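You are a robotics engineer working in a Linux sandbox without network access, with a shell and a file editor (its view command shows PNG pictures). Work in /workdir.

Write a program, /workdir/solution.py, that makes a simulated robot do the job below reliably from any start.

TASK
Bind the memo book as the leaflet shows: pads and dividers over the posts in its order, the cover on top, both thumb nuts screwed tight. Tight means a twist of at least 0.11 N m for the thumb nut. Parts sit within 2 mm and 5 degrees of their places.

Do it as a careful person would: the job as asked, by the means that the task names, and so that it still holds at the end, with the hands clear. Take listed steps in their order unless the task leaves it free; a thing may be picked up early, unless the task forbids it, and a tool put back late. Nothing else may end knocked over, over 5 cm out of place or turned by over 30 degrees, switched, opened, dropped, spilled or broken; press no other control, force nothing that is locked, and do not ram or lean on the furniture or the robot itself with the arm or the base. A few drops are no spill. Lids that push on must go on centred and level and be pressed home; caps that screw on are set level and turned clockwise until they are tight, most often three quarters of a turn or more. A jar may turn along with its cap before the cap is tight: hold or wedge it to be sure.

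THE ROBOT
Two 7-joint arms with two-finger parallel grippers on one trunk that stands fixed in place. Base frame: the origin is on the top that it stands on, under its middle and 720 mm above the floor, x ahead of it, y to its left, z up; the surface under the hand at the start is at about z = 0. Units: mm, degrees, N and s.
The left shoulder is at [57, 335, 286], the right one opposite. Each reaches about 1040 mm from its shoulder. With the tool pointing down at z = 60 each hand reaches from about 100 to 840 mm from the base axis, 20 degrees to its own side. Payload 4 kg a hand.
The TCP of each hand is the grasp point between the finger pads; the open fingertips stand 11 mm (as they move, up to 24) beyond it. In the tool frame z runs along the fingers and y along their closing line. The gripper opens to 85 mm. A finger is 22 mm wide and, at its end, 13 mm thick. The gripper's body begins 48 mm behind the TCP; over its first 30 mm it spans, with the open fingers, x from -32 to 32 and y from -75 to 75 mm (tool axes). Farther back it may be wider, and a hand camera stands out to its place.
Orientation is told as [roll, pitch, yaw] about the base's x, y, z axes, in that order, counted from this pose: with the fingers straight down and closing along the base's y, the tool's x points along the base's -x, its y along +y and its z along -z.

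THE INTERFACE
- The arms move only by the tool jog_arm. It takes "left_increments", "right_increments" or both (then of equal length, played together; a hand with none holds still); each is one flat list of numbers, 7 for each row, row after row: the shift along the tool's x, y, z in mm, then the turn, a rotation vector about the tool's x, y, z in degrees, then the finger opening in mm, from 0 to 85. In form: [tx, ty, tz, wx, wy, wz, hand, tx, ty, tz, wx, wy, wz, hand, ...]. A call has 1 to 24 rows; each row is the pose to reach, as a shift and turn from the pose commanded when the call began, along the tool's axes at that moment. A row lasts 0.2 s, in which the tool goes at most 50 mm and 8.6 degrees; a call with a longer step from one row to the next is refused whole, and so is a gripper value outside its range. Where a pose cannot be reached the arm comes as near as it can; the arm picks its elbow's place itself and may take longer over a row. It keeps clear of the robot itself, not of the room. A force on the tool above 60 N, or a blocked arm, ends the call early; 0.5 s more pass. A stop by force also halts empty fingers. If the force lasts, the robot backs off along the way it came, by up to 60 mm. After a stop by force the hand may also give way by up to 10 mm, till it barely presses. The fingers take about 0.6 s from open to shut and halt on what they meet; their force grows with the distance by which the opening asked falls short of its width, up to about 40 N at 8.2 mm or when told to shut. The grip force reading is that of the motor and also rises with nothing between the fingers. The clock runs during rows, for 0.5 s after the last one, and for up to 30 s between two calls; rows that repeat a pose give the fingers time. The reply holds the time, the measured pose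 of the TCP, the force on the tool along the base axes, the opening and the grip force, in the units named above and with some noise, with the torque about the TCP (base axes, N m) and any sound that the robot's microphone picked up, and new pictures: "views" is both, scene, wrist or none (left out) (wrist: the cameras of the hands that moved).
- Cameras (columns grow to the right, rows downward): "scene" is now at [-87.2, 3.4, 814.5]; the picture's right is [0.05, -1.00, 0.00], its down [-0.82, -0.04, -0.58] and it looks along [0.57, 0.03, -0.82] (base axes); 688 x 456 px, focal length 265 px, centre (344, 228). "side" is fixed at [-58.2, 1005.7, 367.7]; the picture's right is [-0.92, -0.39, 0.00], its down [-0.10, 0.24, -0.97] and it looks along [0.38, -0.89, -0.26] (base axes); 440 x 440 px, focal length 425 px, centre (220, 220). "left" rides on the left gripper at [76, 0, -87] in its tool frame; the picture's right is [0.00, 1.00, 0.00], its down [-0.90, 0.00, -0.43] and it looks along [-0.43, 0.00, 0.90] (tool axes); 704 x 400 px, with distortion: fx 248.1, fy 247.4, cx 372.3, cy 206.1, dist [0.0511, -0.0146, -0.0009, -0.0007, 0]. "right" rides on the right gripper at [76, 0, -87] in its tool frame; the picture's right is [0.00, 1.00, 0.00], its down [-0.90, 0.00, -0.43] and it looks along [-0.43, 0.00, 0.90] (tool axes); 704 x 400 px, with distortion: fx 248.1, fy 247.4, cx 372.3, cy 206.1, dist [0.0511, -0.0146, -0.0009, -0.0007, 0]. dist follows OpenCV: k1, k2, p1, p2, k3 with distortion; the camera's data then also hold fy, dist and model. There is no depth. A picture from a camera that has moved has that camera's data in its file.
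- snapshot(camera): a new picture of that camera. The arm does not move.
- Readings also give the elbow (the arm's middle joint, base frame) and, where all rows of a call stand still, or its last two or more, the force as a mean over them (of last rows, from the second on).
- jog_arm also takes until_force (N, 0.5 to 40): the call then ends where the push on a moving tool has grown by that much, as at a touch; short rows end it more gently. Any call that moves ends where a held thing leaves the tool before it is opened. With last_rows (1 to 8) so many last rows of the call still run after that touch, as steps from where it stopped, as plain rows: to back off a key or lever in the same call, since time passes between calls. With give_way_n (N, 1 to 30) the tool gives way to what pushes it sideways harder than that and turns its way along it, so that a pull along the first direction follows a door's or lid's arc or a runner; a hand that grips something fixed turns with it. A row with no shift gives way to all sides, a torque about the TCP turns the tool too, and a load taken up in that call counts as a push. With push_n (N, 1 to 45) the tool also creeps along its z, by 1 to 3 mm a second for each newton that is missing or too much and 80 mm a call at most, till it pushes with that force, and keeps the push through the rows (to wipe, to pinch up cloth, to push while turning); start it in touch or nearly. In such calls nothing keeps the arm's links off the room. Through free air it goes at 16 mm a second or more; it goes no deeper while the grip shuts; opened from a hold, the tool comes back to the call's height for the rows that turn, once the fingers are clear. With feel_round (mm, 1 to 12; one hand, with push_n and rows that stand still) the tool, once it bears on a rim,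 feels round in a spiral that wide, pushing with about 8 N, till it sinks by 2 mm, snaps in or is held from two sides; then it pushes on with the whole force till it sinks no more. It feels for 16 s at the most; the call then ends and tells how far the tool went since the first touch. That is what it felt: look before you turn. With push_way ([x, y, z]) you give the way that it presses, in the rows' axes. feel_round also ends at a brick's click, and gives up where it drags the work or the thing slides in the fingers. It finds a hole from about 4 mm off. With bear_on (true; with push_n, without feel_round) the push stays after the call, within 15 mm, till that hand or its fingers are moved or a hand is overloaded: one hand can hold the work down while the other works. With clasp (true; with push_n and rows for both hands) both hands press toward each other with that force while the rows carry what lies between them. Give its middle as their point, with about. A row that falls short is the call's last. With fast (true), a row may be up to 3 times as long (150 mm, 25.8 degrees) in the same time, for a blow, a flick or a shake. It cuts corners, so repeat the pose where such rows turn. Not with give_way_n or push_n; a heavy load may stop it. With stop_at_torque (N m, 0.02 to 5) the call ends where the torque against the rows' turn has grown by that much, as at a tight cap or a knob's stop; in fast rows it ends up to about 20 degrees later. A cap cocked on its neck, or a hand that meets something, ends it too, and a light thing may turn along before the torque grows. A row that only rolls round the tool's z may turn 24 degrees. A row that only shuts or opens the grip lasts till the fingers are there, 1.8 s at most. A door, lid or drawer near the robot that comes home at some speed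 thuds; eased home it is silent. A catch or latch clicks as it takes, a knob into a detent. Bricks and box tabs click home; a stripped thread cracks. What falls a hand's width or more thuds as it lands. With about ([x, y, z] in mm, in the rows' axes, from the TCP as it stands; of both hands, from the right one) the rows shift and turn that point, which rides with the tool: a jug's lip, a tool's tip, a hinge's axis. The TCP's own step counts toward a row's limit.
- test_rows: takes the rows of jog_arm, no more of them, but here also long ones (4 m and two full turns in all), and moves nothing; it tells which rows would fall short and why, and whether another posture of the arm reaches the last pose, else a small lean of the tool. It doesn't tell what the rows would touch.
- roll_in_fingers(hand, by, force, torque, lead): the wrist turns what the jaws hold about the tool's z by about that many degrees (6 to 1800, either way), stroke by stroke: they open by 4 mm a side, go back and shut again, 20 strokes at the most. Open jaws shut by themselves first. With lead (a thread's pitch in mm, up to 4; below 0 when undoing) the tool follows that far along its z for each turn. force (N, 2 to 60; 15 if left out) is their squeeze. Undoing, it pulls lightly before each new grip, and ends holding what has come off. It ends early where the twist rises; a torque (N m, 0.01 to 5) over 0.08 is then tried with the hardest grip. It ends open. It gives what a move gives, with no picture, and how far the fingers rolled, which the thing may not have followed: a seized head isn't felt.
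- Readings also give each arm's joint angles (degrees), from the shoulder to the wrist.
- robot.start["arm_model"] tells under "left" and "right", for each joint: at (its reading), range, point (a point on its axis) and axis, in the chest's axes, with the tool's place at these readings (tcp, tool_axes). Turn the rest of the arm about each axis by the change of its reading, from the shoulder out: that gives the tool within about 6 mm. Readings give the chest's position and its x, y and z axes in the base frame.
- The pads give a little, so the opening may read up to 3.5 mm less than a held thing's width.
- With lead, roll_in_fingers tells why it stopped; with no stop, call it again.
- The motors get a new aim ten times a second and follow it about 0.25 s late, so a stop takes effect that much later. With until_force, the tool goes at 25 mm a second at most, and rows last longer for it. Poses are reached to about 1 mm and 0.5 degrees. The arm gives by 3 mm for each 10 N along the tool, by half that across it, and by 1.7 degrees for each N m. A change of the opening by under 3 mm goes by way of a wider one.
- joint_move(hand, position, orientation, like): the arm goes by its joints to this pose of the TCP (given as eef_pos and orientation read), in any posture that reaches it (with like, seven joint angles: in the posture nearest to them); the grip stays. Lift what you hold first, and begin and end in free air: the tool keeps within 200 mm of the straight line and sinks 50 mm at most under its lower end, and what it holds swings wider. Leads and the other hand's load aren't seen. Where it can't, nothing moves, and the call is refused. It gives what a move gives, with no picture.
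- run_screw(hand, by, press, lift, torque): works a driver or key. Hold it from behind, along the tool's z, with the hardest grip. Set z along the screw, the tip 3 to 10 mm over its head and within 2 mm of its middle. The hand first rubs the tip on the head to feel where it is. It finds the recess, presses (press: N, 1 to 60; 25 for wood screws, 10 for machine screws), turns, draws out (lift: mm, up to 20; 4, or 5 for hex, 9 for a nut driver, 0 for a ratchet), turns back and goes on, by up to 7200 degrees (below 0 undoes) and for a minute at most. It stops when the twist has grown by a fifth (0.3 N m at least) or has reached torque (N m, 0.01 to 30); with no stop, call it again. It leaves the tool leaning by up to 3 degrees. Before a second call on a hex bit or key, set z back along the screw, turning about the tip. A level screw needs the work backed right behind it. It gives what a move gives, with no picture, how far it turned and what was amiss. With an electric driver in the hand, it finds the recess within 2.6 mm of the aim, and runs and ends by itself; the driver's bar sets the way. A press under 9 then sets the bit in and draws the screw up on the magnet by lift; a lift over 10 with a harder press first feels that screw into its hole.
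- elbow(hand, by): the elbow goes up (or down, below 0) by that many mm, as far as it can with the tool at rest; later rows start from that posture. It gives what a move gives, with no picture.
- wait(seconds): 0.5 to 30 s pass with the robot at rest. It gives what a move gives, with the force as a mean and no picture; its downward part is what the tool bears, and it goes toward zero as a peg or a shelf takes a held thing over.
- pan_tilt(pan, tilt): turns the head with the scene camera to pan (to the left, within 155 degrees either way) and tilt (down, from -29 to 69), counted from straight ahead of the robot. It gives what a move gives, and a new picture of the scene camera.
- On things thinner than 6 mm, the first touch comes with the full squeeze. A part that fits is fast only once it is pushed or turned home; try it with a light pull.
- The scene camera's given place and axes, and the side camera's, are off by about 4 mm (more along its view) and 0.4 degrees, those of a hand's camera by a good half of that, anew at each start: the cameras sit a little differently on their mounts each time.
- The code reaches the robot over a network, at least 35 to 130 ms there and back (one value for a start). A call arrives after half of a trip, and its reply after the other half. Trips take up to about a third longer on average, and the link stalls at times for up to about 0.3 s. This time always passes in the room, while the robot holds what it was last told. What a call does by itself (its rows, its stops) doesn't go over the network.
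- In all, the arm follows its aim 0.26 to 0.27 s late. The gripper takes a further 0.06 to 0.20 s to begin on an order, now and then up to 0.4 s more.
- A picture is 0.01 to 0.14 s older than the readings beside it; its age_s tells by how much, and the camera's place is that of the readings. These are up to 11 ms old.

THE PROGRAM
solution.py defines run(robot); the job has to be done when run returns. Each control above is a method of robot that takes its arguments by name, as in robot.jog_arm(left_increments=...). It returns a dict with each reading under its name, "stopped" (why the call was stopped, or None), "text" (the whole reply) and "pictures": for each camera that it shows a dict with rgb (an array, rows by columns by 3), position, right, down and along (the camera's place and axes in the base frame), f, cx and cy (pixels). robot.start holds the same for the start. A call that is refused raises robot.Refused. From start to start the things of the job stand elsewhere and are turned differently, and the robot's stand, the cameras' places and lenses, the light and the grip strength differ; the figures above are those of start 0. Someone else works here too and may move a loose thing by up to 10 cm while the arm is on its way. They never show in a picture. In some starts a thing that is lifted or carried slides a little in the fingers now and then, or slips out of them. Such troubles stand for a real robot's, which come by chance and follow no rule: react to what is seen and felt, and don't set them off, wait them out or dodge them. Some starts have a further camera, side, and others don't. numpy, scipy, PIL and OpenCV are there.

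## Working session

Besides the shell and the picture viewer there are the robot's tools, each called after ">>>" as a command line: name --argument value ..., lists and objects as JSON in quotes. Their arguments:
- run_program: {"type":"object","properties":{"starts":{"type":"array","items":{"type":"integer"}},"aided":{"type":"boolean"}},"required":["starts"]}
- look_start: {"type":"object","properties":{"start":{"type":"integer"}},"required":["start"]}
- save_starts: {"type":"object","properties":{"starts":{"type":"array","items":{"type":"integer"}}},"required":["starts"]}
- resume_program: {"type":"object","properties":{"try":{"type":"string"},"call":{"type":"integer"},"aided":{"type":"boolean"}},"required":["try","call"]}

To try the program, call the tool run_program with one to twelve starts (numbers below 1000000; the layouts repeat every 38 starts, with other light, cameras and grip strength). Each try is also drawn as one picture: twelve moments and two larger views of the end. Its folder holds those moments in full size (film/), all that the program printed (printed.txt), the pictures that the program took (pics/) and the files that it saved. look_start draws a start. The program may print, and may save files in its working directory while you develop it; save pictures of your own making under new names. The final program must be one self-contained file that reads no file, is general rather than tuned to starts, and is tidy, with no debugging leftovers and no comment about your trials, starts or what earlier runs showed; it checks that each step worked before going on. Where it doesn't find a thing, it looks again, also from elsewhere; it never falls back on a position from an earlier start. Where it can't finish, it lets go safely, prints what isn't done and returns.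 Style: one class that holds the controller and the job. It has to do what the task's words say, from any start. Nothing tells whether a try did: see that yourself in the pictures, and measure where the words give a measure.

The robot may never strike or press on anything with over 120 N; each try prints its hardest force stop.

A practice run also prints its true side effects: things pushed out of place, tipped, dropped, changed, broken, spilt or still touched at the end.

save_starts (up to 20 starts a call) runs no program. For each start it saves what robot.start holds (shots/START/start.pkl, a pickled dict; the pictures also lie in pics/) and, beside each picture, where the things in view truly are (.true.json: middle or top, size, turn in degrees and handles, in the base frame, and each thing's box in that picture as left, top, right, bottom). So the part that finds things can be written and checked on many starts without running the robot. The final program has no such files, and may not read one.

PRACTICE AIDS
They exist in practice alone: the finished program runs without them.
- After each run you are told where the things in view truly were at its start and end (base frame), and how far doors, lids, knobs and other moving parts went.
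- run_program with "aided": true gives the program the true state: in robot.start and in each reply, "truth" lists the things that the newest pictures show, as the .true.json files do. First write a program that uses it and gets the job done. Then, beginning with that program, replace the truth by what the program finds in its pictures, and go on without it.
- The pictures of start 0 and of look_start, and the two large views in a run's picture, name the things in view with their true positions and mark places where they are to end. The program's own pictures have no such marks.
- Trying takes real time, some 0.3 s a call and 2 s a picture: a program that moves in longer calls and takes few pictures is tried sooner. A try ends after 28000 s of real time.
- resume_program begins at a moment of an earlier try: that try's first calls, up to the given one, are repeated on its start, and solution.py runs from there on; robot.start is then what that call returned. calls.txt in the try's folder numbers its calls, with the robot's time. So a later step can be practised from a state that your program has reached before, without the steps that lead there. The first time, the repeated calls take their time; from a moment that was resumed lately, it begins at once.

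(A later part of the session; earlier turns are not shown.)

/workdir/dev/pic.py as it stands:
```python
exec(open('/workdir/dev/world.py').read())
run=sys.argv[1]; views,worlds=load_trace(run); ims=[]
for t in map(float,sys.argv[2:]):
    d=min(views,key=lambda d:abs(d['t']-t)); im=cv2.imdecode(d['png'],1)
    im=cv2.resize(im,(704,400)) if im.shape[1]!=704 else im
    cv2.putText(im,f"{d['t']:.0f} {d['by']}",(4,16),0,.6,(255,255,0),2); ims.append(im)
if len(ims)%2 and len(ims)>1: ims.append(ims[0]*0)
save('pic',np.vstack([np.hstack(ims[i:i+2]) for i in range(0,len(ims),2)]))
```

```bash
cd /workdir; python3 dev/pic.py 028_start246 733 736 750 753.4 773 776.2; cp v/pic.png v/pic2.png; python3 dev/pic.py 028_start236 387.1 408 411.1 425 428.8 438.3
```

```text
(no output)
```

View /workdir/v/pic2.png

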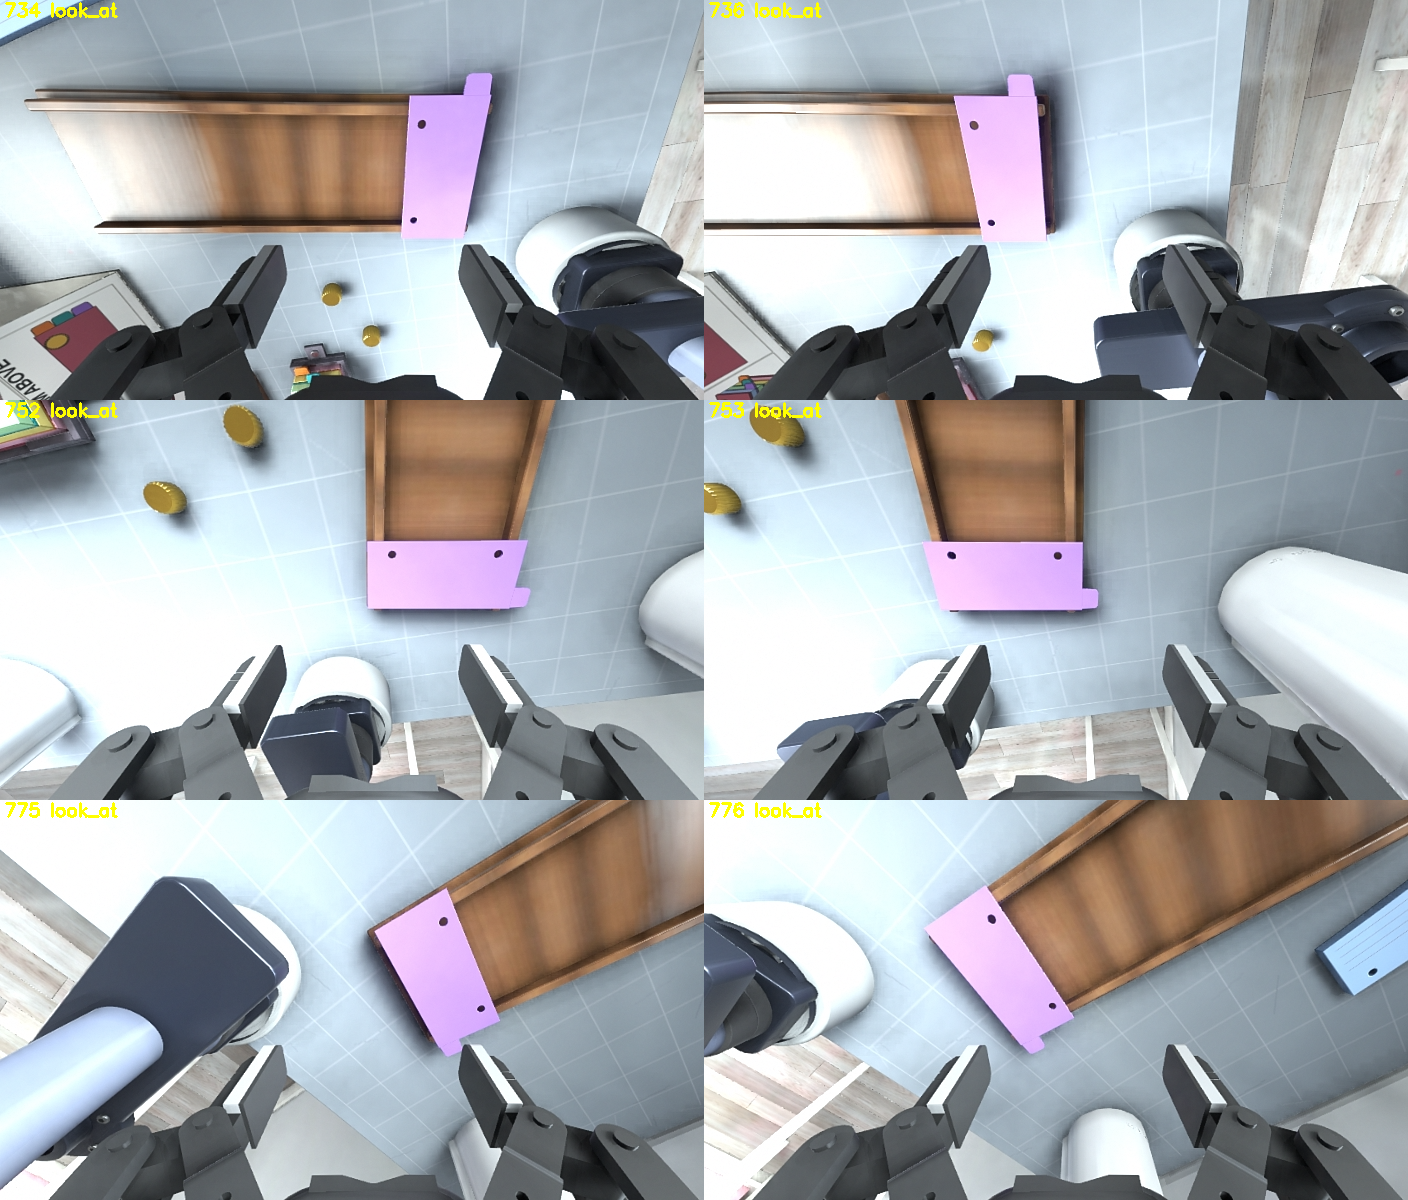

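View /workdir/v/pic.png

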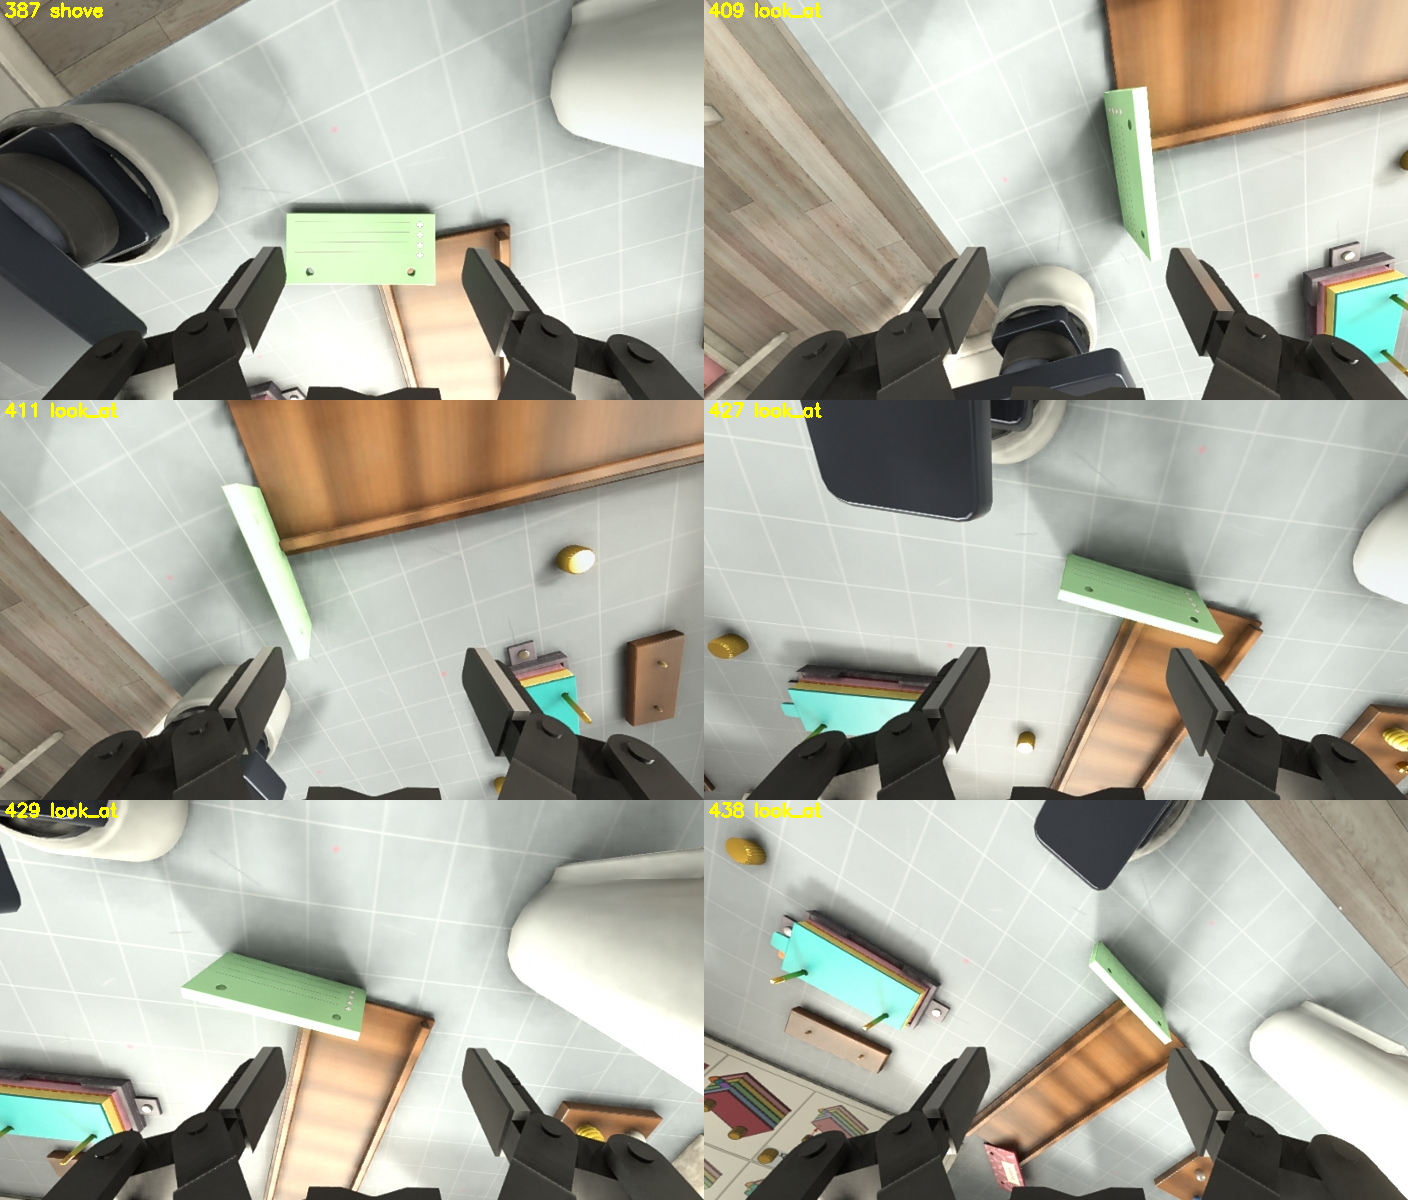

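```bash
cd /workdir; cat dev/parts/g_grasp.py
```

```text
# ------------------------------------------------------------------------------------------------- planning grasps

HAND_BODY = hand_spheres(0)[6:]
TABLE = box(frame((0, 0, -50)), (4000, 4000, 100))


def title(name):
    return {"cover": "front cover", "nut": "thumb nut"}.get(name) or f"{name} {'pad' if name in PADS else 'divider'}"


def width_of(name):
    return 2 * NUT_RADIUS if name == "nut" else SHEET_SIZE[name][1]


def boxes_of(thing):
    """Boxes that fill a sheet, a nut or a wooden board."""
    pose = thing.pose
    if thing.name == "nut":
        return [box(pose, (2 * NUT_RADIUS, 2 * NUT_RADIUS, NUT_HEIGHT))]
    if thing.name == "rest":
        return [box(pose, REST_SIZE), *(box(pose @ frame((0, y, 9)), (REST_SIZE[0], 8, 12)) for y in (-50, 50))]
    if thing.name == "nut board":
        return [box(pose, NUT_BOARD_SIZE), *(box(pose @ frame((x, 0, 8)), (24, 8, 8)) for x in (-28, 28))]
    tabs = [box(pose @ frame((65.5, TAB_PLACE[thing.name], 0)), (13, 18, 2))] if thing.name in DIVIDERS else []
    return [sheet_box(thing), *tabs]


def corners_of(thing):
    return np.vstack([apply(pose, grid(*[(-1, 1)] * 3) * half) for pose, half in boxes_of(thing)])


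def gap_between(first, second):
    return min(box_distance(corners_of(one), solid).min() for one, other in ((first, second), (second, first)) for solid in boxes_of(other))


def height_map(solids, centre, radius=120, cell=1.0):
    """The height of the table or of the highest box on it, over a square round a place."""
    steps = np.arange(-radius, radius + cell, cell)
    feet = np.dstack([*np.meshgrid(centre[0] + steps, centre[1] + steps), np.zeros((len(steps),) * 2)])
    heights = np.zeros(feet.shape[:2], np.float32)
    for pose, half in solids:
        if box_distance(centre, (pose, half)) < radius * 1.5:
            foot, reach = apply(inverse(pose), feet), 1 / np.where(np.abs(pose[2, :3]) < 1e-6, 1e-6, pose[2, :3])
            first, second = (-half - foot) * reach, (half - foot) * reach
            enter, leave = np.minimum(first, second).max(-1), np.maximum(first, second).min(-1)
            heights = np.maximum(heights, np.where(enter < leave, leave, 0).astype(np.float32))
    return SimpleNamespace(corner=centre[:2] - radius, cell=cell, heights={0: heights})


def height_at(ground, points, margin=0):
    """The ground's height under points, with everything on it widened by a margin."""
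    if margin not in ground.heights:
        size = 2 * round(margin / ground.cell) + 1
        ground.heights[margin] = cv2.dilate(ground.heights[0], cv2.getStructuringElement(cv2.MORPH_ELLIPSE, (size, size)))
    heights = ground.heights[margin]
    cells = np.clip(np.round((points[..., :2] - ground.corner) / ground.cell).astype(int), 0, len(heights) - 1)
    return heights[cells[..., 1], cells[..., 0]]


def lies_on(upper, lower):
    """Whether a thing lies on a sheet, wholly or with an edge."""
    if upper.name == "nut":
        points = upper.pose[None, :3, 3]
    else:
        length, width, height = SHEET_SIZE[upper.name]
        points = apply(upper.pose, grid(np.linspace(-1, 1, 40) * (length / 2 - 2), np.linspace(-1, 1, 20) * (width / 2 - 2), [height / 2]))
    under = height_at(height_map(boxes_of(lower), lower.pose[:3, 3], 80), points)
    bias = 3 * ((lower.name in DIVIDERS) - (upper.name in DIVIDERS))
    return bool(under.any() and (points[:, 2] - under)[under > 0].mean() + bias > 1)


def underside_of(name):
    length, width, height = SHEET_SIZE[name]
    return grid(np.linspace(-1, 1, 30) * (length / 2 - 1.5), np.linspace(-1, 1, 14) * (width / 2 - 1.5), [-height / 2])


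def grounded(sheet, ground):
    """A sheet's pose, moved a little till it rests on the ground; quite level where the ground is so."""
    flat = dropped(sheet.name, sheet.pose, ground)
    if tilt_of(flat[:3, 2]) < 0.2 and max(pose_gap(flat, sheet.pose)) < 3:
        return flat
    underside = apply(sheet.pose, underside_of(sheet.name))
    gap = (underside[:, 2] - height_at(ground, underside)).min()
    return shifted(sheet.pose, -UP * gap) if -3 < gap < 4 else sheet.pose


def dropped(name, pose, ground):
    """The pose in which a sheet would come to rest on the ground under a pose."""
    level, points = frame(pose[:3, 3] * [1, 1, 0], turn(UP * heading(pose[:3, 0]))), underside_of(name) * [1, 1, 0]
    rise_x, rise_y, height = linprog(UP, -(points + UP), -height_at(ground, apply(level, points)), bounds=(None, None)).x
    return level @ frame(UP * (height + SHEET_SIZE[name][2] / 2), turn(np.degrees(np.arctan([rise_y, -rise_x, 0]))))


def finger_points(opening):
    """Points on both fingertips and on the fingers' outer sides, in the tool frame."""
    half, tip = opening / 2, fingertip(opening)
    finger = np.vstack([grid(np.linspace(-11, 11, 6), half + np.linspace(0.5, 9.5, 4), [tip]),
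                        *(grid((-x, 0, x), [half + y], [tip - z]) for x, y, z in ((11, 13, 7), (13, 18, 28), (20, 26, 40)))])
    return np.vstack([finger, finger * [1, -1, 1]])


def finger_room(ground, tools, openings, margin, table=0.0):
    """How much farther each tool could go along its z before its fingers meet the table or come near a thing on it."""
    fingers = np.vstack([finger_points(opening) for opening in openings])
    points = np.einsum("nij,kj->nki", tools[:, :3, :3], fingers) + tools[:, None, :3, 3]
    heights = height_at(ground, points, margin)
    return (points[..., 2] - np.where(heights > 0, heights + 0.4, table)).min(1) / -tools[:, 2, 2]


def weigh_grasps(ground, tools, costs, width, opening, full_bite, enough):
    """The tools as grasps, each drawn back as far as the ground needs it; their fingertips may bear lightly on the table."""
    room, sure_room, depth = (np.minimum(0, finger_room(ground, tools, (width, opening), margin, table))
                              for margin, table in ((1, 0), (3, 0), (1, -0.8)))
    bite = full_bite + room
    costs = costs + 10 * ramp(bite, enough, 0) + 2.5 * ramp(room - sure_room, 0, enough) + 0.5 * ramp(room, 0, -5)
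    return [SimpleNamespace(tool=tools[i] @ frame((0, 0, depth[i])), cost=costs[i], width=width, opening=opening, bite=bite[i])
            for i in np.flatnonzero(bite > max(1.3, enough - 6))]


def sheet_grasps(sheet, ground):
    """Ways to take a sheet across its width: along it, rolled about its length and pitched about the closing line.

    Square fingertips do not grip with their very ends, but pitched ones grip with their lowest corners.
    """
    _, width, height = SHEET_SIZE[sheet.name]
    pose, offsets, grasps = grounded(sheet, ground), np.arange(-52, 53, 4.0), []
    upright_roll = np.degrees(np.arctan2(-pose[2, 1], pose[2, 2]))
    wanted = min(height + 2.7, 6.5)
    for roll, pitch in itertools.product(sorted({0, -2.5, 2.5, -5, 5, *np.round(upright_roll * np.array([0.25, 0.5, 0.75, 1]))}), range(-30, 31, 10)):
        rotation = turn([roll, 0, 0]) @ turn([0, pitch, 0]) @ TOOL_DOWN
        rims = np.array([[0, -width, height], [0, width, height]]) / 2 @ rotation
        span = np.abs(rotation[:, 1]) @ [0, width, height]
        depth = (rims[:, 2] - rims[:, 0] * rotation[0, 2] / rotation[0, 0]).max() + wanted - fingertip(span)
        tools = np.array([pose @ frame((x, 0, 0), rotation) @ frame((0, 0, depth)) for x in offsets])
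        costs = (offsets / 28) ** 2 + abs(roll) / 9 + abs(pitch) / 14 + tilt_of(tools[0, :3, 2]) / 60
        bite = wanted + (11 * np.tan(np.radians(abs(pitch))) if pitch else -1.8)
        for play, extra in ((13, 0), (7, 0.9)) if tilt_of(tools[0, :3, 2]) < 42 else ():
            grasps += weigh_grasps(ground, tools, costs + extra, span, span + play, bite, min(height, 4.5))
    for grasp in grasps:
        grasp.grip = inverse(grasp.tool) @ pose
    return grasps


def nut_grasps(nut, ground):
    """Ways to take a nut by its round side; a lying one is taken at a slant, so that the wrist can turn it upright.

    One that has rolled against something can only be taken by its ends, and laid down where there is more room.
    """
    middle, axis, grasps = nut.pose[:3, 3], heading(nut.pose[:3, 2]), []
    if nut.standing:
        kinds = [(grid(np.arange(0, 180, 15), (0, -15, 15, -28, 28), [0]), 2 * NUT_RADIUS, 0)]
    else:
        kinds = [(grid([axis], (-15, 0, 10, 20, 30, 40, 50), [0]), 2 * NUT_RADIUS, 0),
                 (grid([axis + 90], (0, -15, 15), (0, -4, 4, -7, 7)), NUT_HEIGHT, 6)]
    for (ways, width, dearer), (play, extra) in itertools.product(kinds, ((20, 0), (9, 1))):
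        tools = np.array([tool_pose(middle, yaw, pitch) @ frame((x, 0, 3.5 - fingertip(width))) for yaw, pitch, x in ways])
        grasps += weigh_grasps(ground, tools, np.abs(ways[:, 1:]) @ [1 / 14, 1 / 10] + dearer + extra, width, width + play, 11.0, 11.0)
    for grasp in grasps:
        grasp.grip = inverse(grasp.tool) @ nut.pose
    return grasps


def pushing_tools(spot, facing, shifts, ground, highest):
    """Poses, upright or leaning and with their costs, from which the shut fingertips can sweep low over a spot."""
    tools = []
    for ahead, aside in ((0, 0), (0, 25), (0, -25), (25, 0), (25, 25), (25, -25)):
        rotation = turn(ahead * np.cross(UP, facing) + aside * facing) @ tool_pose(spot, heading(facing))[:3, :3]
        tool = frame(spot - (16 + ahead / 6) * facing, rotation) @ frame((0, 0, -fingertip(0)))
        tool = shifted(tool, UP * rotation[2, 2] * finger_room(ground, np.array([shifted(tool, shift) for shift in shifts]), [0], 2, 0.5).min())
        if apply(tool, finger_points(0))[:, 2].min() < highest:
            tools.append((np.hypot(ahead, aside) / 30, tool))
    return tools


def slide(name, pose, step, ground, count):
    """The poses through which a sheet slides over the ground, step by step, till it meets an edge or has to climb."""
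    poses = [pose]
    while len(poses) <= count:
        underside, then = apply(poses[-1], underside_of(name)) + step, dropped(name, shifted(poses[-1], step), ground)
        if (height_at(ground, underside) > np.maximum(underside[:, 2], 0) + 2).any() or then[2, 3] > pose[2, 3] + 1.5:
            break
        poses.append(then)
    return poses


def sheet_pushes(sheet, ground):
    """Ways to shove a sheet with the shut fingertips, each with the pose in which it would then lie."""
    pose, half, pushes = grounded(sheet, ground), np.array(SHEET_SIZE[sheet.name]) / 2, []
    sides = [(0, -1), (1, -1), (1, 1)] + [(0, 1)] * (sheet.name not in DIVIDERS)
    for (axis, sign), slant in itertools.product(sides, (0, -18, 18)):
        inward = -sign * np.eye(3)[axis]
        spot = -half[axis] / np.cos(np.radians(slant)) * (turn(UP * slant) @ inward) + UP * half[2]
        facing = unit(pose[:3, :3] @ inward * [1, 1, 0])
        step = 5 * turn(UP * slant) @ facing
        poses = slide(sheet.name, pose, step, ground, 17)
        for count in range(6, len(poses) - 1, 5):
            shifts, highest = np.outer(range(count + 2), step), min(apply(each, spot)[2] for each in poses[:count + 1]) - 1.3
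            pushes.append(SimpleNamespace(tools=pushing_tools(apply(pose, spot) * [1, 1, 0], facing, shifts, ground, highest),
                                          shift=shifts[-1], result=poses[count], cost=2 + count / 10 + abs(slant) / 30))
    return pushes


def overhang(name, grip, width):
    """How far the fingertips stand out under a sheet that they hold."""
    tips = apply(inverse(grip), grid((-11, 11), (-width / 2, width / 2), [fingertip(width)]))
    return -tips[:, 2].min() - SHEET_SIZE[name][2] / 2


def by_its_ends(grip):
    return abs(grip[1, 2]) > 0.95


def level_pitch(grip):
    """The tool's pitch at which a held sheet's length is level, or a held nut upright."""
    return 0.0 if by_its_ends(grip) else np.degrees(np.arctan2(grip[0, 2], -grip[2, 2]))


def setting_pitch(grip):
    """As near to that as the table lets the hand and its camera come."""
    return float(np.clip(level_pitch(grip), -35, 55))


def hanging_depth(held, tool):
    """How far the fingertips or the held thing reach below the TCP."""
    corners = corners_of(SimpleNamespace(name=held.name, pose=tool @ held.grip))
    return tool[2, 3] - np.vstack([corners, apply(tool, finger_points(held.width))])[:, 2].min()


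def same_grasp(first, second):
    return np.linalg.norm((first - second)[:3, 3]) < 11 and abs(first[:3, 1] @ second[:3, 1]) > 0.97


def fit_held(view, name, guess):
    """A thing between the fingers, which may have slid or swung since it was last seen there."""
    if name == "nut":
        leeway, slips = (1.2, 1.2, 1.5, 1, 1, 0), [frame((0, 0, z)) for z in (0, 6)]
        poses = [fit_outline([view], NUT_OUTLINE, view.tool @ slip @ inverse(view.tool) @ guess, leeway, (8, 4, 2.5), "brass") for slip in slips]
        fits = [SimpleNamespace(pose=pose, score=support([view], NUT_OUTLINE, pose, "brass").rim) for pose in poses]
        return fits[int(fits[1].score > fits[0].score + 0.1)]
    near = fit_sheet([view], name, [guess], leeway=(4, 1, 3, 4, 4, 1), reaches=(6, 4, 2.5, 2.5))
    if near.score > 0.8:
        return near
    slips = [guess @ frame((x, 0, 0), turn([0, pitch, 0])) for x, pitch in itertools.product((0, -9, 9, -18, 18), (0, -10, 10))]
    return max((near, fit_sheet([view], name, slips, leeway=(10, 1, 5, 8, 10, 1), reaches=(16, 8, 4, 2.5))), key=lambda fit: fit.score)
```

```bash
cd /workdir; cat dev/parts/m_motion.py
```

```text
class MemoBinder:
    """Holds the controller, what is known of the bench, and the job."""

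    def __init__(self, robot):
        self.robot = robot
        self.state = robot.start
        self.arms = {hand: self.read_arm_model(hand) for hand in HANDS}
        self.mounts = {hand: inverse(self.pose(hand)) @ self.stated_camera(self.state["pictures"][hand]) for hand in HANDS}
        self.opening = dict.fromkeys(HANDS, 85.0)
        self.active = None
        self.book = self.bench = self.leaflet = None
        self.parking = {hand: self.parking_place(hand) for hand in HANDS}
        self.sheets, self.nuts, self.boards, self.close_views = {}, [], [], []
        self.held, self.last_places, self.misses = None, {}, []
        self.bound, self.started, self.tight = [], [], []

    # ---------------------------------------------------------------------------------------------------- readings

    def pose(self, hand):
        rotation = Rotation.from_euler("xyz", self.state[f"{hand}_orientation"], degrees=True).as_matrix()
        return frame(self.state[f"{hand}_eef_pos"], rotation @ TOOL_DOWN)

    def joints(self, hand):
        return np.array(self.state[f"{hand}_joint angles"], float)

    def width(self, hand):
        return self.state[f"{hand}_gripper_width"]

    def force(self, hand):
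        return np.array(self.state[f"{hand}_ft_force"], float)

    def read_arm_model(self, hand):
        told = self.state["arm_model"][hand]
        points = np.array(told["point"], float)
        chest = frame(self.state["chest position"], np.array(self.state["chest axes"], float).T)
        tool = frame(told["tcp"], Rotation.from_matrix(np.array(told["tool_axes"], float).T).as_matrix())
        return SimpleNamespace(points=points, axes=unit(np.array(told["axis"], float)), at=np.array(told["at"], float),
                               limits=np.array(told["range"], float), chest=chest, tool=tool, postures={},
                               shoulder=apply(chest, [*points[0, :2], points[1, 2]]),
                               upper_arm=np.linalg.norm(points[3] - points[1]),
                               forearm=np.linalg.norm(points[5] - points[3]),
                               hand_length=np.linalg.norm(tool[:3, 3] - points[5]))

    @staticmethod
    def stated_camera(picture):
        axes = np.array([picture["right"], picture["down"], picture["along"]], float).T
        return frame(picture["position"], Rotation.from_matrix(axes).as_matrix())

    def view(self, camera):
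        """The newest picture of a camera, with its place and lens."""
        if camera not in self.state["pictures"]:
            self.call("snapshot", camera=camera)
        picture = self.state["pictures"][camera]
        lens = np.array([[picture["f"], 0, picture["cx"]], [0, picture.get("fy", picture["f"]), picture["cy"]], [0, 0, 1]])
        view = SimpleNamespace(rgb=np.ascontiguousarray(picture["rgb"], np.uint8), lens=lens,
                               dist=np.array(picture.get("dist", np.zeros(5)), float),
                               tool=self.stated_camera(picture), mount=STILL, opening=None)
        if camera in HANDS:
            view.tool, view.mount, view.opening = self.pose(camera), self.mounts[camera], self.width(camera)
        return prepare(view)

    # ------------------------------------------------------------------------------------------------------ moving

    def call(self, control, **arguments):
        """Uses a control and keeps its readings; a refusal counts as a stop."""
        try:
            reply = getattr(self.robot, control)(**arguments)
        except self.robot.Refused as refusal:
            return {"stopped": "refused", "text": str(refusal)}
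        self.state = reply if "left_eef_pos" in reply else {**self.state, "pictures": reply["pictures"]}
        return reply

    def rows(self, hand, poses):
        """Rows for a hand's poses; their rotation vectors run on past half a turn."""
        back, rows, last = inverse(self.pose(hand)), [], np.zeros(3)
        for step in (back @ pose for pose in poses):
            vector = turn_vector(step[:3, :3])
            last = min((vector, vector - 360 * unit(vector)), key=lambda option: np.linalg.norm(option - last))
            rows += [*step[:3, 3], *last, self.opening[hand]]
        return {f"{hand}_increments": [float(value) for value in rows]}

    def jog(self, hand, poses, opening=None, hold=0, look=False, **options):
        """Moves a hand through poses and tells whether it got to the last one."""
        if opening is not None:
            self.opening[hand] = float(np.clip(opening, 0, 85))
        poses = list(poses) + [poses[-1]] * hold
        for first in range(0, len(poses), 20):
            part = line(self.pose(hand), poses[first], 49, 8.5) + poses[first + 1:first + 20]
            pictures = {"views": "wrist"} if look and first + 20 >= len(poses) else {}
            reply = self.call("jog_arm", **self.rows(hand, part), **pictures, **options)
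            distance, angle = pose_gap(self.pose(hand), part[-1])
            if reply["stopped"] or distance > 8 or angle > 4:
                return False
        return True

    def move(self, hand, target, step=45.0, **options):
        return self.jog(hand, line(self.pose(hand), target, step), **options)

    def align(self, hand, target, **options):
        """Goes to a pose nearby and trims away what the arm falls short by."""
        for _ in range(3):
            if not self.move(hand, target, 20, hold=1, **options):
                return False
            distance, angle = pose_gap(self.pose(hand), target)
            if distance < 0.35 and angle < 0.25:
                break
        return True

    def creep(self, hand, target, force, slow=8.0):
        """Goes to a pose, slowly over the last part, and tells whether it got there without a touch."""
        start = self.pose(hand)
        way = target[:3, 3] - start[:3, 3]
        near = shifted(target, -unit(way) * slow)
        poses = line(start, near, 4.5) + line(near, target, 1.3) if np.linalg.norm(way) > slow + 2 else line(start, target, 1.3)
        return self.jog(hand, poses, until_force=force)

    def set_opening(self, hand, opening):
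        return self.jog(hand, [self.pose(hand)], opening=opening, hold=1)

    def raise_elbow(self, hand):
        """Brings an elbow that has swung aside back up."""
        upright = upright_posture(self.arms[hand], self.pose(hand))
        if upright is None or joint_room(self.arms[hand], upright) < 3:
            return
        elbows = [arm_state(self.arms[hand], joints)[1][3] for joints in (self.joints(hand), upright)]
        if np.linalg.norm(elbows[1] - elbows[0]) > 70 and abs(upright[6] - self.joints(hand)[6]) < 150:
            self.call("elbow", hand=hand, by=float(max(elbows[1][2] - elbows[0][2], 5) + 5))

    # ------------------------------------------------------------------------------------------- planning the ways

    def cards(self):
        """Boxes for the leaflet and the card beside it, with the room behind them."""
        leaflet, span = (self.bench @ frame((150, 0, 0)), 510) if self.leaflet is None else (self.leaflet, 420)
        return [box(leaflet @ CARD_LEAN @ frame((100, 0, 148)), (204, span, 302)),
                box(self.bench @ frame((198, 610, 0)) @ CARD_LEAN @ frame((100, 0, 160)), (204, 226, 324))]

    def sill(self):
        return box(self.bench @ frame((500, 0, 195)), (200, 3000, 36))

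    def tall_things(self):
        """Boxes for what even the arm's links can meet: the camera's mast, the walls, the window sill and the cards."""
        mast = box(frame((-45, 0, 450), turn([0, -8, 0])), (44, 44, 720))
        if self.bench is None:
            return [mast]
        return [mast, box(self.bench @ frame((550, 0, 400)), (200, 3000, 1600)), box(self.bench @ frame((0, -720, 400)), (3000, 200, 1600)),
                self.sill(), *self.cards()]

    def room(self):
        """Boxes for all that a hand keeps clear of on its ways."""
        beads = [] if self.bench is None else [box(self.bench @ frame((10, 570, 15)), (154, 104, 30))]
        return [*self.tall_things(), *beads, box(frame((0, 0, 25)), (86, 86, 50)), box(frame((0, 0, 85)), (144, 60, 60)),
                *[box(frame((*arm.shoulder[:2], 160)), (90, 90, 320)) for arm in self.arms.values()]]

    def way_up(self, low, opening, direction=None):
        """A near and a high pose by which a hand comes to a low one or leaves it, and the least gap to the room on that way.

        The way runs along the fingers or in the given direction where it can, and else away from the window sill and the cards.
        """
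        slants = unit(grid((0, -0.35), (0, 0.3, -0.3), [1])) @ self.bench[:3, :3].T
        ways = []
        for direction in (-low[:3, 2] if direction is None else direction, *slants[np.abs(slants @ low[:3, 1]) < 0.4]):
            near, high = shifted(low, 32 * direction), shifted(low, 74 * direction)
            while clearance([shifted(high, UP * z) for z in (0, 30, 60)], OPEN_HAND, [self.sill()]) < 15:
                high = shifted(high, -15 * self.bench[:3, 0])
            gap = clearance(line(low, near, 11) + line(near, high, 15), hand_spheres(opening), self.room())
            ways.append(SimpleNamespace(near=near, high=high, gap=gap))
            if gap > 10:
                break
        return max(ways, key=lambda way: way.gap)

    def rehearse(self, hand, poses, body):
        """Whether a way keeps the joints off their limits, and the hand and the links off the room and the other arm."""
        arm, joints, room = self.arms[hand], self.joints(hand), self.room()
        if clearance(poses, body, room) < min(9.0, clearance([poses[0], poses[-1]], body, room) - 1):
            return False
        least, straightest, spheres = min(2.5, joint_room(arm, joints) - 0.3), min(14, joints[3] - 2), []
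        for pose in poses:
            joints = follow(arm, joints, pose)
            if joint_room(arm, joints) < least or joints[3] < straightest:
                return False
            spheres.append(arm_spheres(arm, joints))
        other = arm_spheres(self.arms[OTHER[hand]], self.joints(OTHER[hand]))
        at_first, at_worst = (min(clearance([STILL], np.vstack([each[:LINK_SPHERES] for each in part]), self.tall_things()),
                                  sphere_gap(np.vstack(part), other) - 5) for part in (spheres[:1], spheres))
        return at_worst > min(5.0, at_first - 1)

    def crossing(self, hand, start, goal, spin, via):
        """A way between two poses that turns the tool by spin and bends round the arm's own shoulder."""
        arm = self.arms[hand]
        (yaw, lean), goal_lean = yaw_and_lean(start), yaw_and_lean(goal)[1]
        corners = np.array([start[:3, 3], *via, goal[:3, 3]])
        along = np.r_[0, np.cumsum(np.linalg.norm(np.diff(corners, axis=0), axis=1) + 1e-6)]
        count = int(np.ceil(max(along[-1] / 44, np.hypot(spin, np.linalg.norm(goal_lean - lean)) / 7.8, 1)))
        nearest = min(230, *[np.linalg.norm((corner - arm.shoulder)[:2]) - 1 for corner in corners[[0, -1]]])
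        poses = [start]
        for u in np.arange(1, count) / count:
            place = [np.interp(u * along[-1], along, corners[:, axis]) for axis in range(3)]
            pose = frame(place, turn(lean + (goal_lean - lean) * u) @ turn(UP * (yaw + spin * u)) @ TOOL_DOWN)
            outward = unit((pose[:3, 3] - arm.shoulder) * [1, 1, 0] + [1e-3, 0, 0])
            while wrist_reach(arm, pose) < 262 or np.linalg.norm((pose[:3, 3] - arm.shoulder)[:2]) < nearest:
                pose = shifted(pose, outward * 4)
            poses += line(poses[-1], pose, 48, 8.4)
        return poses[1:] + line(poses[-1], goal, 48, 8.4)

    def ways(self, hand, goal, height, body):
        """Yields rehearsed ways that rise to a height, cross and come down."""
        arm, start = self.arms[hand], self.pose(hand)
        short = wrap(yaw_and_lean(goal)[0] - yaw_and_lean(start)[0])
        sweep = heading(goal[:3, 3] - arm.shoulder) - heading(start[:3, 3] - arm.shoulder)
        spins = [spin for spin in (short, short - 360 * np.sign(short))
                 if abs(self.joints(hand)[6] + arm.axes[6, 2] * (spin - sweep) * 0.75) < 185]
        for rise, detour in itertools.product((0, 70, 160), (False, True)):
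            first, last = (shifted(pose, UP * max(0, height + rise - pose[2, 3])) for pose in (start, goal))
            via = [(270, *pose[1:3, 3]) for pose in (first, last)] if detour else []
            for spin in spins:
                poses = (line(start, first) if first[2, 3] > start[2, 3] else []) \
                    + self.crossing(hand, first, last, spin, via) + (line(last, goal) if last[2, 3] > goal[2, 3] else [])
                if self.rehearse(hand, [start] + poses, body):
                    yield poses

    def robot_agrees(self, hand, poses):
        """Asks the robot whether it can follow a way; it knows its own body best."""
        picked = [poses[i] for i in np.unique(np.linspace(0, len(poses) - 1, 24).round().astype(int))]
        try:
            return "would fall short" not in self.robot.test_rows(**self.rows(hand, picked))["text"]
        except self.robot.Refused:
            return False

    def body(self, hand, opening):
        """Spheres that cover a hand with what it holds."""
        held, spheres = self.held, hand_spheres(max(self.width(hand), opening))
        if held is None or held.hand != hand:
            return spheres
        return np.vstack([spheres, *((*apply(held.grip, [x, 0, 0]), 30) for x in ((0,) if held.name == "nut" else (-40, 0, 45)))])

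    def way_to(self, hand, goal, height, opening=None):
        ways = itertools.islice(self.ways(hand, goal, height, self.body(hand, opening or 0)), 5)
        return next((poses for poses in ways if self.robot_agrees(hand, poses)), None)

    def twist(self, hand):
        """How far the upper arm or the forearm is rolled out of the posture with the elbow up."""
        return np.abs(self.joints(hand)[[2, 4]]).max()

    def unwind(self, hand):
        """Brings an arm that has twisted itself on its ways back to the posture with the elbow up, under its parking place."""
        parking = self.parking[hand]
        goal = tool_pose(parking.place - UP * 90, parking.yaw)
        poses = self.way_to(hand, goal, 125)
        if poses is None:
            here = self.pose(hand)
            inward = (self.arms[hand].shoulder - here[:3, 3]) * [1, 1, 0]
            self.move(hand, shifted(here, unit(inward) * np.clip(np.linalg.norm(inward) - 450, 0, 120) + UP * max(0.0, 170 - here[2, 3])), 20)
        elif self.jog(hand, poses):
            self.raise_elbow(hand)
        if self.twist(hand) > 40 or pose_gap(self.pose(hand), goal)[0] > 30:
            self.call("joint_move", hand=hand, position=goal[:3, 3].tolist(), orientation=[0.0, 0.0, parking.yaw], like=parking.joints.tolist())

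    def travel(self, hand, goal, height=105.0, opening=None, look=False):
        """Goes to a pose through free air."""
        poses = self.way_to(hand, goal, height, opening)
        if poses is None and self.twist(hand) > 70:
            self.unwind(hand)
            poses = self.way_to(hand, goal, height, opening)
        return poses is not None and self.jog(hand, poses, opening=opening, hold=int(look), look=look)

    def strain(self, hand, pose, opening=85.0, by_feel=False):
        """How near an arm comes to its limits and to the room at a pose, with its elbow up; infinite where it is too near."""
        arm = self.arms[hand]
        gap = clearance([pose], hand_spheres(opening), self.room()) + 6 * by_feel if within_reach(arm, pose) else 0.0
        joints = rough_posture(arm, pose) if gap > 6 else None
        if joints is None:
            return np.inf
        spheres = arm_spheres(arm, joints)
        gap = min(gap, clearance([STILL], spheres[:LINK_SPHERES], self.tall_things()),
                  sphere_gap(spheres, self.parking[OTHER[hand]].spheres) / 4)
        shares = np.array([ramp(gap, 14, 6), ramp(joint_room(arm, joints), 10, 3), ramp(abs(joints[6]), 155, 167), ramp(joints[3], 55, 24)])
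        return 3 * shares.max() if shares.max() < 1 else np.inf

    def reachable(self, hand, pose, opening=85.0):
        return self.strain(hand, pose, opening) < np.inf

    def parking_place(self, hand):
        """Where a hand waits, on its own side and out of the other one's way."""
        arm = self.arms[hand]
        y = SIDE[hand] * (300.0 if self.bench is None else max(300.0, SIDE[hand] * self.bench[1, 3] + 380))
        place = np.array([arm.shoulder[0] + np.sqrt(max(130 ** 2, 320 ** 2 - (y - arm.shoulder[1]) ** 2)), y, 260.0])
        yaw = float(wrap(heading(place - arm.shoulder) + 180))
        joints = upright_posture(arm, tool_pose(place, yaw))
        return SimpleNamespace(place=place, yaw=yaw, joints=joints, spheres=arm_spheres(arm, joints))

    def park(self, hand):
        """Takes a hand to its parking place and tells whether it is there."""
        parking = self.parking[hand]
        if np.linalg.norm(self.pose(hand)[:3, 3] - parking.place) < 30:
            return True
        self.raise_elbow(hand)
        swing = wrap(yaw_and_lean(self.pose(hand))[0] - heading(self.pose(hand)[:3, 3] - self.arms[hand].shoulder) - 180)
        if any(self.travel(hand, tool_pose(parking.place, parking.yaw + option), 130) for option in (np.clip(swing, -120, 120), 0)):
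            return True
        self.unwind(hand)
        return self.travel(hand, tool_pose(parking.place, parking.yaw))

    def take_turn(self, hand):
        """Lets a hand work, once the other one is out of its way."""
        if not (self.park(OTHER[hand]) or self.park(hand) and self.park(OTHER[hand])):
            raise RuntimeError(f"the {OTHER[hand]} arm could not be moved out of the way")
        self.raise_elbow(hand)
        if self.twist(hand) > 100:
            self.unwind(hand)
        self.active = hand

    def hands_by_reach(self, place):
        """Both hands, first the one that works more easily at a place."""
        def effort(hand):
            return abs(np.linalg.norm((place - self.arms[hand].shoulder)[:2]) - 400) - 80 * (hand == self.active)
        return sorted(HANDS, key=effort)

    def viewpoints(self, hand, target, distance, shifts, yaw):
        """Yields sets of tool poses from which the hand's camera sees a point, those nearest to a yaw first."""
        ranked = sorted((abs(wrap(turned)) / 2.5 + extra + more, yaw + turned, pitch, far) for turned in range(0, 360, 30)
                        for pitch, extra in ((0, 0), (15, 20), (-18, 25), (30, 80)) for far, more in ((1, 0), (1.3, 35), (1.7, 110)))
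        for _, yaw, pitch, far in ranked:
            aim = self.mounts[hand][:3, 3] + distance * far * (turn([0, -19, 0]) @ UP)
            poses = [tool_pose(target, yaw, pitch) @ frame(-aim + [0, shift * far, 0]) for shift in shifts]
            if all(pose[2, 3] > 85 and self.reachable(hand, pose) for pose in poses):
                yield sorted(poses, key=lambda pose: pose_gap(pose, self.pose(hand))[0])

    def look_at(self, hand, target, distance=200.0, shifts=(55.0, -55.0), yaw=None):
        """Pictures of a point from places side by side; none where the hand cannot get there."""
        yaw = yaw_and_lean(self.pose(hand))[0] if yaw is None else yaw
        for poses in itertools.islice(self.viewpoints(hand, np.array(target, float), distance, shifts, yaw), 6):
            self.take_turn(hand)
            views = []
            for pose in poses:
                if not self.travel(hand, pose, opening=85, look=True):
                    break
                views.append(self.view(hand))
            if len(views) == len(poses):
                return views
        return []

    def look_with_either(self, target, *details, first=None):
        hands = sorted(self.hands_by_reach(np.array(target, float)), key=lambda hand: hand != first)
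        return next(filter(None, (self.look_at(hand, target, *details) for hand in hands)), [])
```

```bash
cd /workdir; for f in $(grep -l ' shove ' runs/0[12]*/log.txt); do echo "== $f"; grep -v '=travel' $f | grep -A14 ' shove ' | grep -E ' shove |=take_in' | cut -c1-210; done | head -70
```

```text
== runs/012_start0/log.txt
 396.5   shove cover(490.8,471.0,13.1 y-176 t24.0) s0.90 push[l<415.0,465.7,31.5 y4 t0> c10.0 by[85.  7.  0.] to(570.6,477.2,13.2 y-176 t23.0)]
 429.7   =take_in 2items [570.6 477.2  13.2] 160 -> None cover(568.5,493.5,4.9 y-174 t7.0)s0.94 err[-0.5  0.5 -0.1]y0t1
== runs/012_start4/log.txt
 466.8   shove cover(446.3,121.7,11.1 y-83 t21.4) s0.88 push[l<438.1,197.3,25.0 y-83 t0> c2.9 by[  4. -35.   0.] to(449.8,91.9,10.5 y-83 t8.7)]
 490.8   =take_in 2items [449.8  91.9  10.5] 160 -> None cover(457.6,91.8,3.9 y-87 t5.4)s0.95 err[-0.4 -0.2 -1.1]y0t0
 532.0   shove cover(461.5,91.0,1.0 y-87 t0.3) s0.95 push[l<465.1,15.1,25.0 y93 t0> c3.9 by[-4. 85.  0.] to(457.7,170.9,1.5 y-87 t0.0)]
 562.2   =take_in 2items [457.7 170.9   1.5] 160 -> None cover(458.2,170.5,1.0 y-87 t1.0)s0.95 err[ 0.2 -0.5 -1. ]y-0t1
== runs/017_start165/log.txt
 477.6   shove green(84.7,-111.6,4.8 y82 t1.0) s0.85 push[l<128.3,-117.6,30.9 y172 t0> c6.8 by[-35.   5.   0.] to(55.0,-107.4,4.0 y82 t0.0)]
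 543.0   =take_in 2items [  55.  -107.4    4. ] 160 -> None green(54.7,-107.9,4.3 y82 t0.6)s0.91 err[-0.3  0.1  0.3]y-0t1
== runs/017_start79/log.txt
 859.3   shove cover(623.7,-28.8,4.5 y74 t5.3) s0.95 push[r<594.8,-93.5,28.9 y74 t35> c8.4 by[17. 58.  0.] to(639.0,24.0,1.5 y74 t0.0)]
 899.8   =take_in 2items [639.   24.    1.5] 160 -> None cover(631.9,22.5,1.8 y76 t0.1)s0.93 err[-0.1 -0.5 -0.2]y-1t0
== runs/017_start82/log.txt
 384.8   shove green(168.8,363.3,3.7 y-90 t0.4) s0.96 push[r<130.6,353.4,28.9 y180 t35> c6.4 by[60. -0.  0.] to(223.8,363.1,4.0 y-90 t0.0)]
 442.8   =take_in 2items [168.8 363.4   3.6] 160 -> None green(169.0,363.5,4.6 y-90 t0.2)s0.96 err[-0.   0.5  0.6]y0t0 nut(317.5,312.7,7.9 y0 t0.0)s0.92 err[-0.5  0.7 -0.1]y0t0
 442.8   shove green(169.0,363.5,4.6 y-90 t0.2) s0.96 push[r<130.9,353.4,28.9 y-180 t35> c8.9 by[60.  0.  0.] to(224.0,363.7,4.0 y-90 t0.0)]
 501.3   =take_in 2items [168.9 363.2   4.1] 160 -> None green(168.7,363.5,4.4 y-90 t0.2)s0.96 err[-0.3  0.5  0.4]y-0t0 nut(317.5,312.1,7.2 y-0 t0.0)s0.93 err[-0.5  0.1 -0.8]y0t0
 501.3   shove green(168.7,363.5,4.4 y-90 t0.2) s0.96 push[l<130.5,373.6,28.9 y-0 t35> c8.9 by[60. -0.  0.] to(223.7,363.5,4.0 y-90 t0.0)]
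 570.9   =take_in 2items [223.7 363.5   4. ] 160 -> None green(221.0,359.9,5.0 y-96 t0.5)s0.94 err[ 0.  -0.1  1. ]y-0t0 nut(317.4,312.0,7.6 y0 t0.0)s0.79 err[-0.6 -0.  -0.4]y0t0
== runs/022_start46/log.txt
 385.4   shove green(113.5,124.5,18.1 y-114 t29.5) s0.95 push[r<74.9,141.9,25.0 y-24 t0> c2.8 by[ 32. -14.   0.] to(140.9,112.2,18.3 y-115 t12.9)]
 428.1   =take_in 2items [140.9 112.2  18.3] 160 -> None 
 441.7   =take_in 2items [113.5 124.5  18.1] 160 -> None  missing ['green'] nuts2
 449.5    =take_in 2items [113.5 124.5   0. ] 220 -> None nut(338.0,38.1,7.6 y0 t0.0)s0.79 err[ 0.   0.1 -0.4]y0t0 missing ['green'] nuts2
 465.3    =take_in 2items [113.5 124.5   0. ] 220 -> None  missing ['green'] nuts2
 486.3     =take_in 2items [ 139.9 -189.8    0. ] 220 -> None nut(336.5,35.4,10.0 y-162 t90.0)s0.91 err[-1.5 -2.6  2. ]y0t90 nut(236.8,-242.5,7.3 y-0 t0.0)s0.84 err[-0.2 -0.5 -0.7]y0t0 missing ['green'] nuts2
== runs/023_start138/log.txt
 557.8   shove purple(170.9,-364.1,18.7 y-90 t0.2) s0.96 push[l<132.8,-353.9,34.8 y180 t35> c6.4 by[60. -0.  0.] to(225.9,-364.3,19.0 y-90 t0.0)]
 626.4   =take_in 2items [ 225.9 -364.3   19. ] 160 -> None purple(225.9,-368.2,18.8 y-96 t0.4)s0.97 err[ 0.2  0.3 -0.2]y-0t0 blue(289.7,-198.2,2.4 y75 t0.2)s0.96 err[-0.3  0.8 -1.6]y0t0
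== runs/023_start99/log.txt
 548.4   shove cover(501.8,522.8,13.9 y-111 t26.2) s0.95 push[l<475.0,451.7,30.9 y69 t0> c3.5 by[13. 33.  0.] to(512.6,550.8,13.4 y-111 t11.5)]
 578.3   =take_in 2items [512.6 550.8  13.4] 160 -> None cover(523.1,548.0,12.2 y-111 t20.5)s0.87 err[ 0.1 -0.   0.2]y0t-1
 578.3   shove cover(523.1,548.0,12.2 y-111 t20.5) s0.87 push[l<496.4,476.8,30.9 y69 t0> c3.1 by[13. 33.  0.] to(533.9,576.0,4.6 y-110 t3.0)]
 613.7   =take_in 2items [533.9 576.    4.6] 160 -> None cover(538.5,572.8,4.5 y-109 t5.4)s0.95 err[ 0.5 -0.2 -0.5]y0t0
== runs/024_start33/log.txt
 595.5   shove teal(338.5,-212.2,7.6 y-105 t13.6) s0.96 push[r<350.0,-137.7,26.7 y-105 t25> c5.4 by[  2. -35.   0.] to(340.1,-242.2,1.0 y-105 t0.0)]
 632.9   =take_in 2items [ 340.1 -242.2    1. ] 160 -> None teal(338.2,-242.7,6.5 y-105 t11.6)s0.97 err[-0.4  0.  -0.5]y0t1 nut(209.7,-177.6,7.0 y-0 t0.0)s0.93 err[-0.3 -0.6 -1. ]y0t0
 632.9   shove teal(338.2,-242.7,6.5 y-105 t11.6) s0.97 push[r<357.2,-170.1,25.0 y-105 t0> c3.9 by[ -9. -34.   0.] to(330.7,-271.7,1.0 y-105 t0.0)]
 678.1   =take_in 2items [ 330.7 -271.7    1. ] 160 -> None teal(331.9,-271.7,0.7 y-104 t0.6)s0.97 err[ 0.3  0.  -0.3]y-0t1 nut(209.7,-177.6,6.9 y-0 t0.0)s0.92 err[-0.3 -0.6 -1.1]y0t0
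== runs/024_start37/log.txt
 676.7   shove teal(344.5,100.5,7.3 y-99 t13.4) s0.96 push[l<356.2,174.6,25.0 y-99 t0> c4.4 by[ -9. -59.   0.] to(336.1,46.2,1.0 y-99 t0.0)]
 723.2   =take_in 2items [336.1  46.2   1. ] 160 -> None teal(342.0,45.0,1.2 y-99 t1.0)s0.96 err[-0.  -0.4  0.3]y0t1
== runs/024_start68/log.txt
 819.9   shove green(248.1,66.0,18.4 y-111 t33.0) s0.94 push[r<219.6,-3.4,25.0 y-111 t0> c2.8 by[12. 33.  0.] to(258.7,94.1,19.0 y-111 t14.7)]
 861.3   =take_in 2items [258.7  94.1  19. ] 160 -> None green(249.8,97.8,9.8 y-110 t12.2)s0.94 err[ 0.8 -0.2 -0.2]y-0t0 nut(134.6,-29.3,7.5 y0 t0.0)s0.88 err[ 0.6  0.7 -0.5]y0t0
 919.9   shove blue(190.7,-314.9,15.2 y143 t10.1) s0.95 push[l<174.8,-350.5,27.4 y-126 t25> c5.4 by[27. 81.  0.] to(215.9,-239.0,15.6 y138 t11.4)]
== runs/024_start84/log.txt
 683.9   shove green(113.5,124.8,17.3 y-114 t29.3) s0.95 push[r<152.2,189.6,32.6 y-114 t25> c3.7 by[-14. -32.   0.] to(101.1,97.5,14.0 y-114 t9.9)]
 719.2   =take_in 2items [101.1  97.5  14. ] 160 -> None 
 738.0   =take_in 2items [113.5 124.8  17.3] 160 -> None green(91.3,102.2,13.4 y-115 t20.0)s0.94 err[ 0.3  0.2 -0.6]y0t-1
== runs/025_start198/log.txt
 397.9   shove green(113.4,124.6,17.8 y-114 t29.5) s0.95 push[r<151.8,189.6,32.6 y-114 t25> c3.7 by[-14. -32.   0.] to(101.1,97.3,14.0 y-114 t9.9)]
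 440.3   =take_in 2items [101.1  97.3  14. ] 160 -> None green(90.3,102.0,14.2 y-114 t22.0)s0.95 err[0.3 0.  0.2]y0t1
 723.4   shove cover(492.1,174.5,12.3 y-138 t19.8) s0.88 push[l<548.8,225.1,25.0 y-138 t0> c4.1 by[-26. -23.   0.] to(469.9,154.4,12.6 y-136 t16.3)]
 777.1   =take_in 2items [469.9 154.4  12.6] 160 -> None cover(476.9,145.7,6.6 y-134 t5.5)s0.95 err[-0.1 -0.3  0.6]y-0t1 nut(337.5,39.3,7.6 y-0 t0.0)s0.94 err[-0.5  0.3 -0.4]y0t0
== runs/025_start220/log.txt
 674.6   shove cover(469.4,325.1,13.0 y63 t21.8) s0.89 push[l<429.1,267.0,37.8 y-117 t35> c4.4 by[27. 53.  0.] to(494.4,374.1,11.9 y63 t10.1)]
 734.9   =take_in 2items [494.4 374.1  11.9] 160 -> None cover(485.3,326.0,6.4 y52 t4.7)s0.87 err[ 0.3 -0.   0.4]y-0t1
== runs/025_start223/log.txt
 652.7   shove green(181.5,270.9,6.7 y42 t6.1) s0.92 push[r<131.9,213.8,26.7 y-138 t25> c5.2 by[45. 40.  0.] to(222.7,307.4,4.0 y42 t0.0)]
 722.6   =take_in 2items [222.7 307.4   4. ] 160 -> None green(222.5,308.8,4.4 y42 t1.6)s0.72 err[ 0.5 -0.2  0.4]y-0t2
== runs/028_start231/log.txt
 889.7   shove cover(623.6,-29.1,5.6 y74 t5.3) s0.95 push[l<594.9,-93.9,28.9 y74 t35> c7.8 by[16. 58.  0.] to(638.7,23.7,1.5 y74 t0.0)]
 931.4   =take_in 2items [638.7  23.7   1.5] 160 -> None cover(624.9,21.3,2.3 y83 t0.4)s0.95 err[-0.1 -0.7  0.3]y0t0
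== runs/028_start236/log.txt
 368.4   shove green(113.0,125.8,17.1 y-113 t28.0) s0.94 push[r<77.2,150.6,25.0 y-23 t0> c3.4 by[ 27. -23.   0.] to(135.7,106.2,16.9 y-112 t12.0)]
 411.1   =take_in 2items [135.7 106.2  16.9] 160 -> None 
 428.8   =take_in 2items [113.  125.8  17.1] 160 -> None  missing ['green'] nuts2
```

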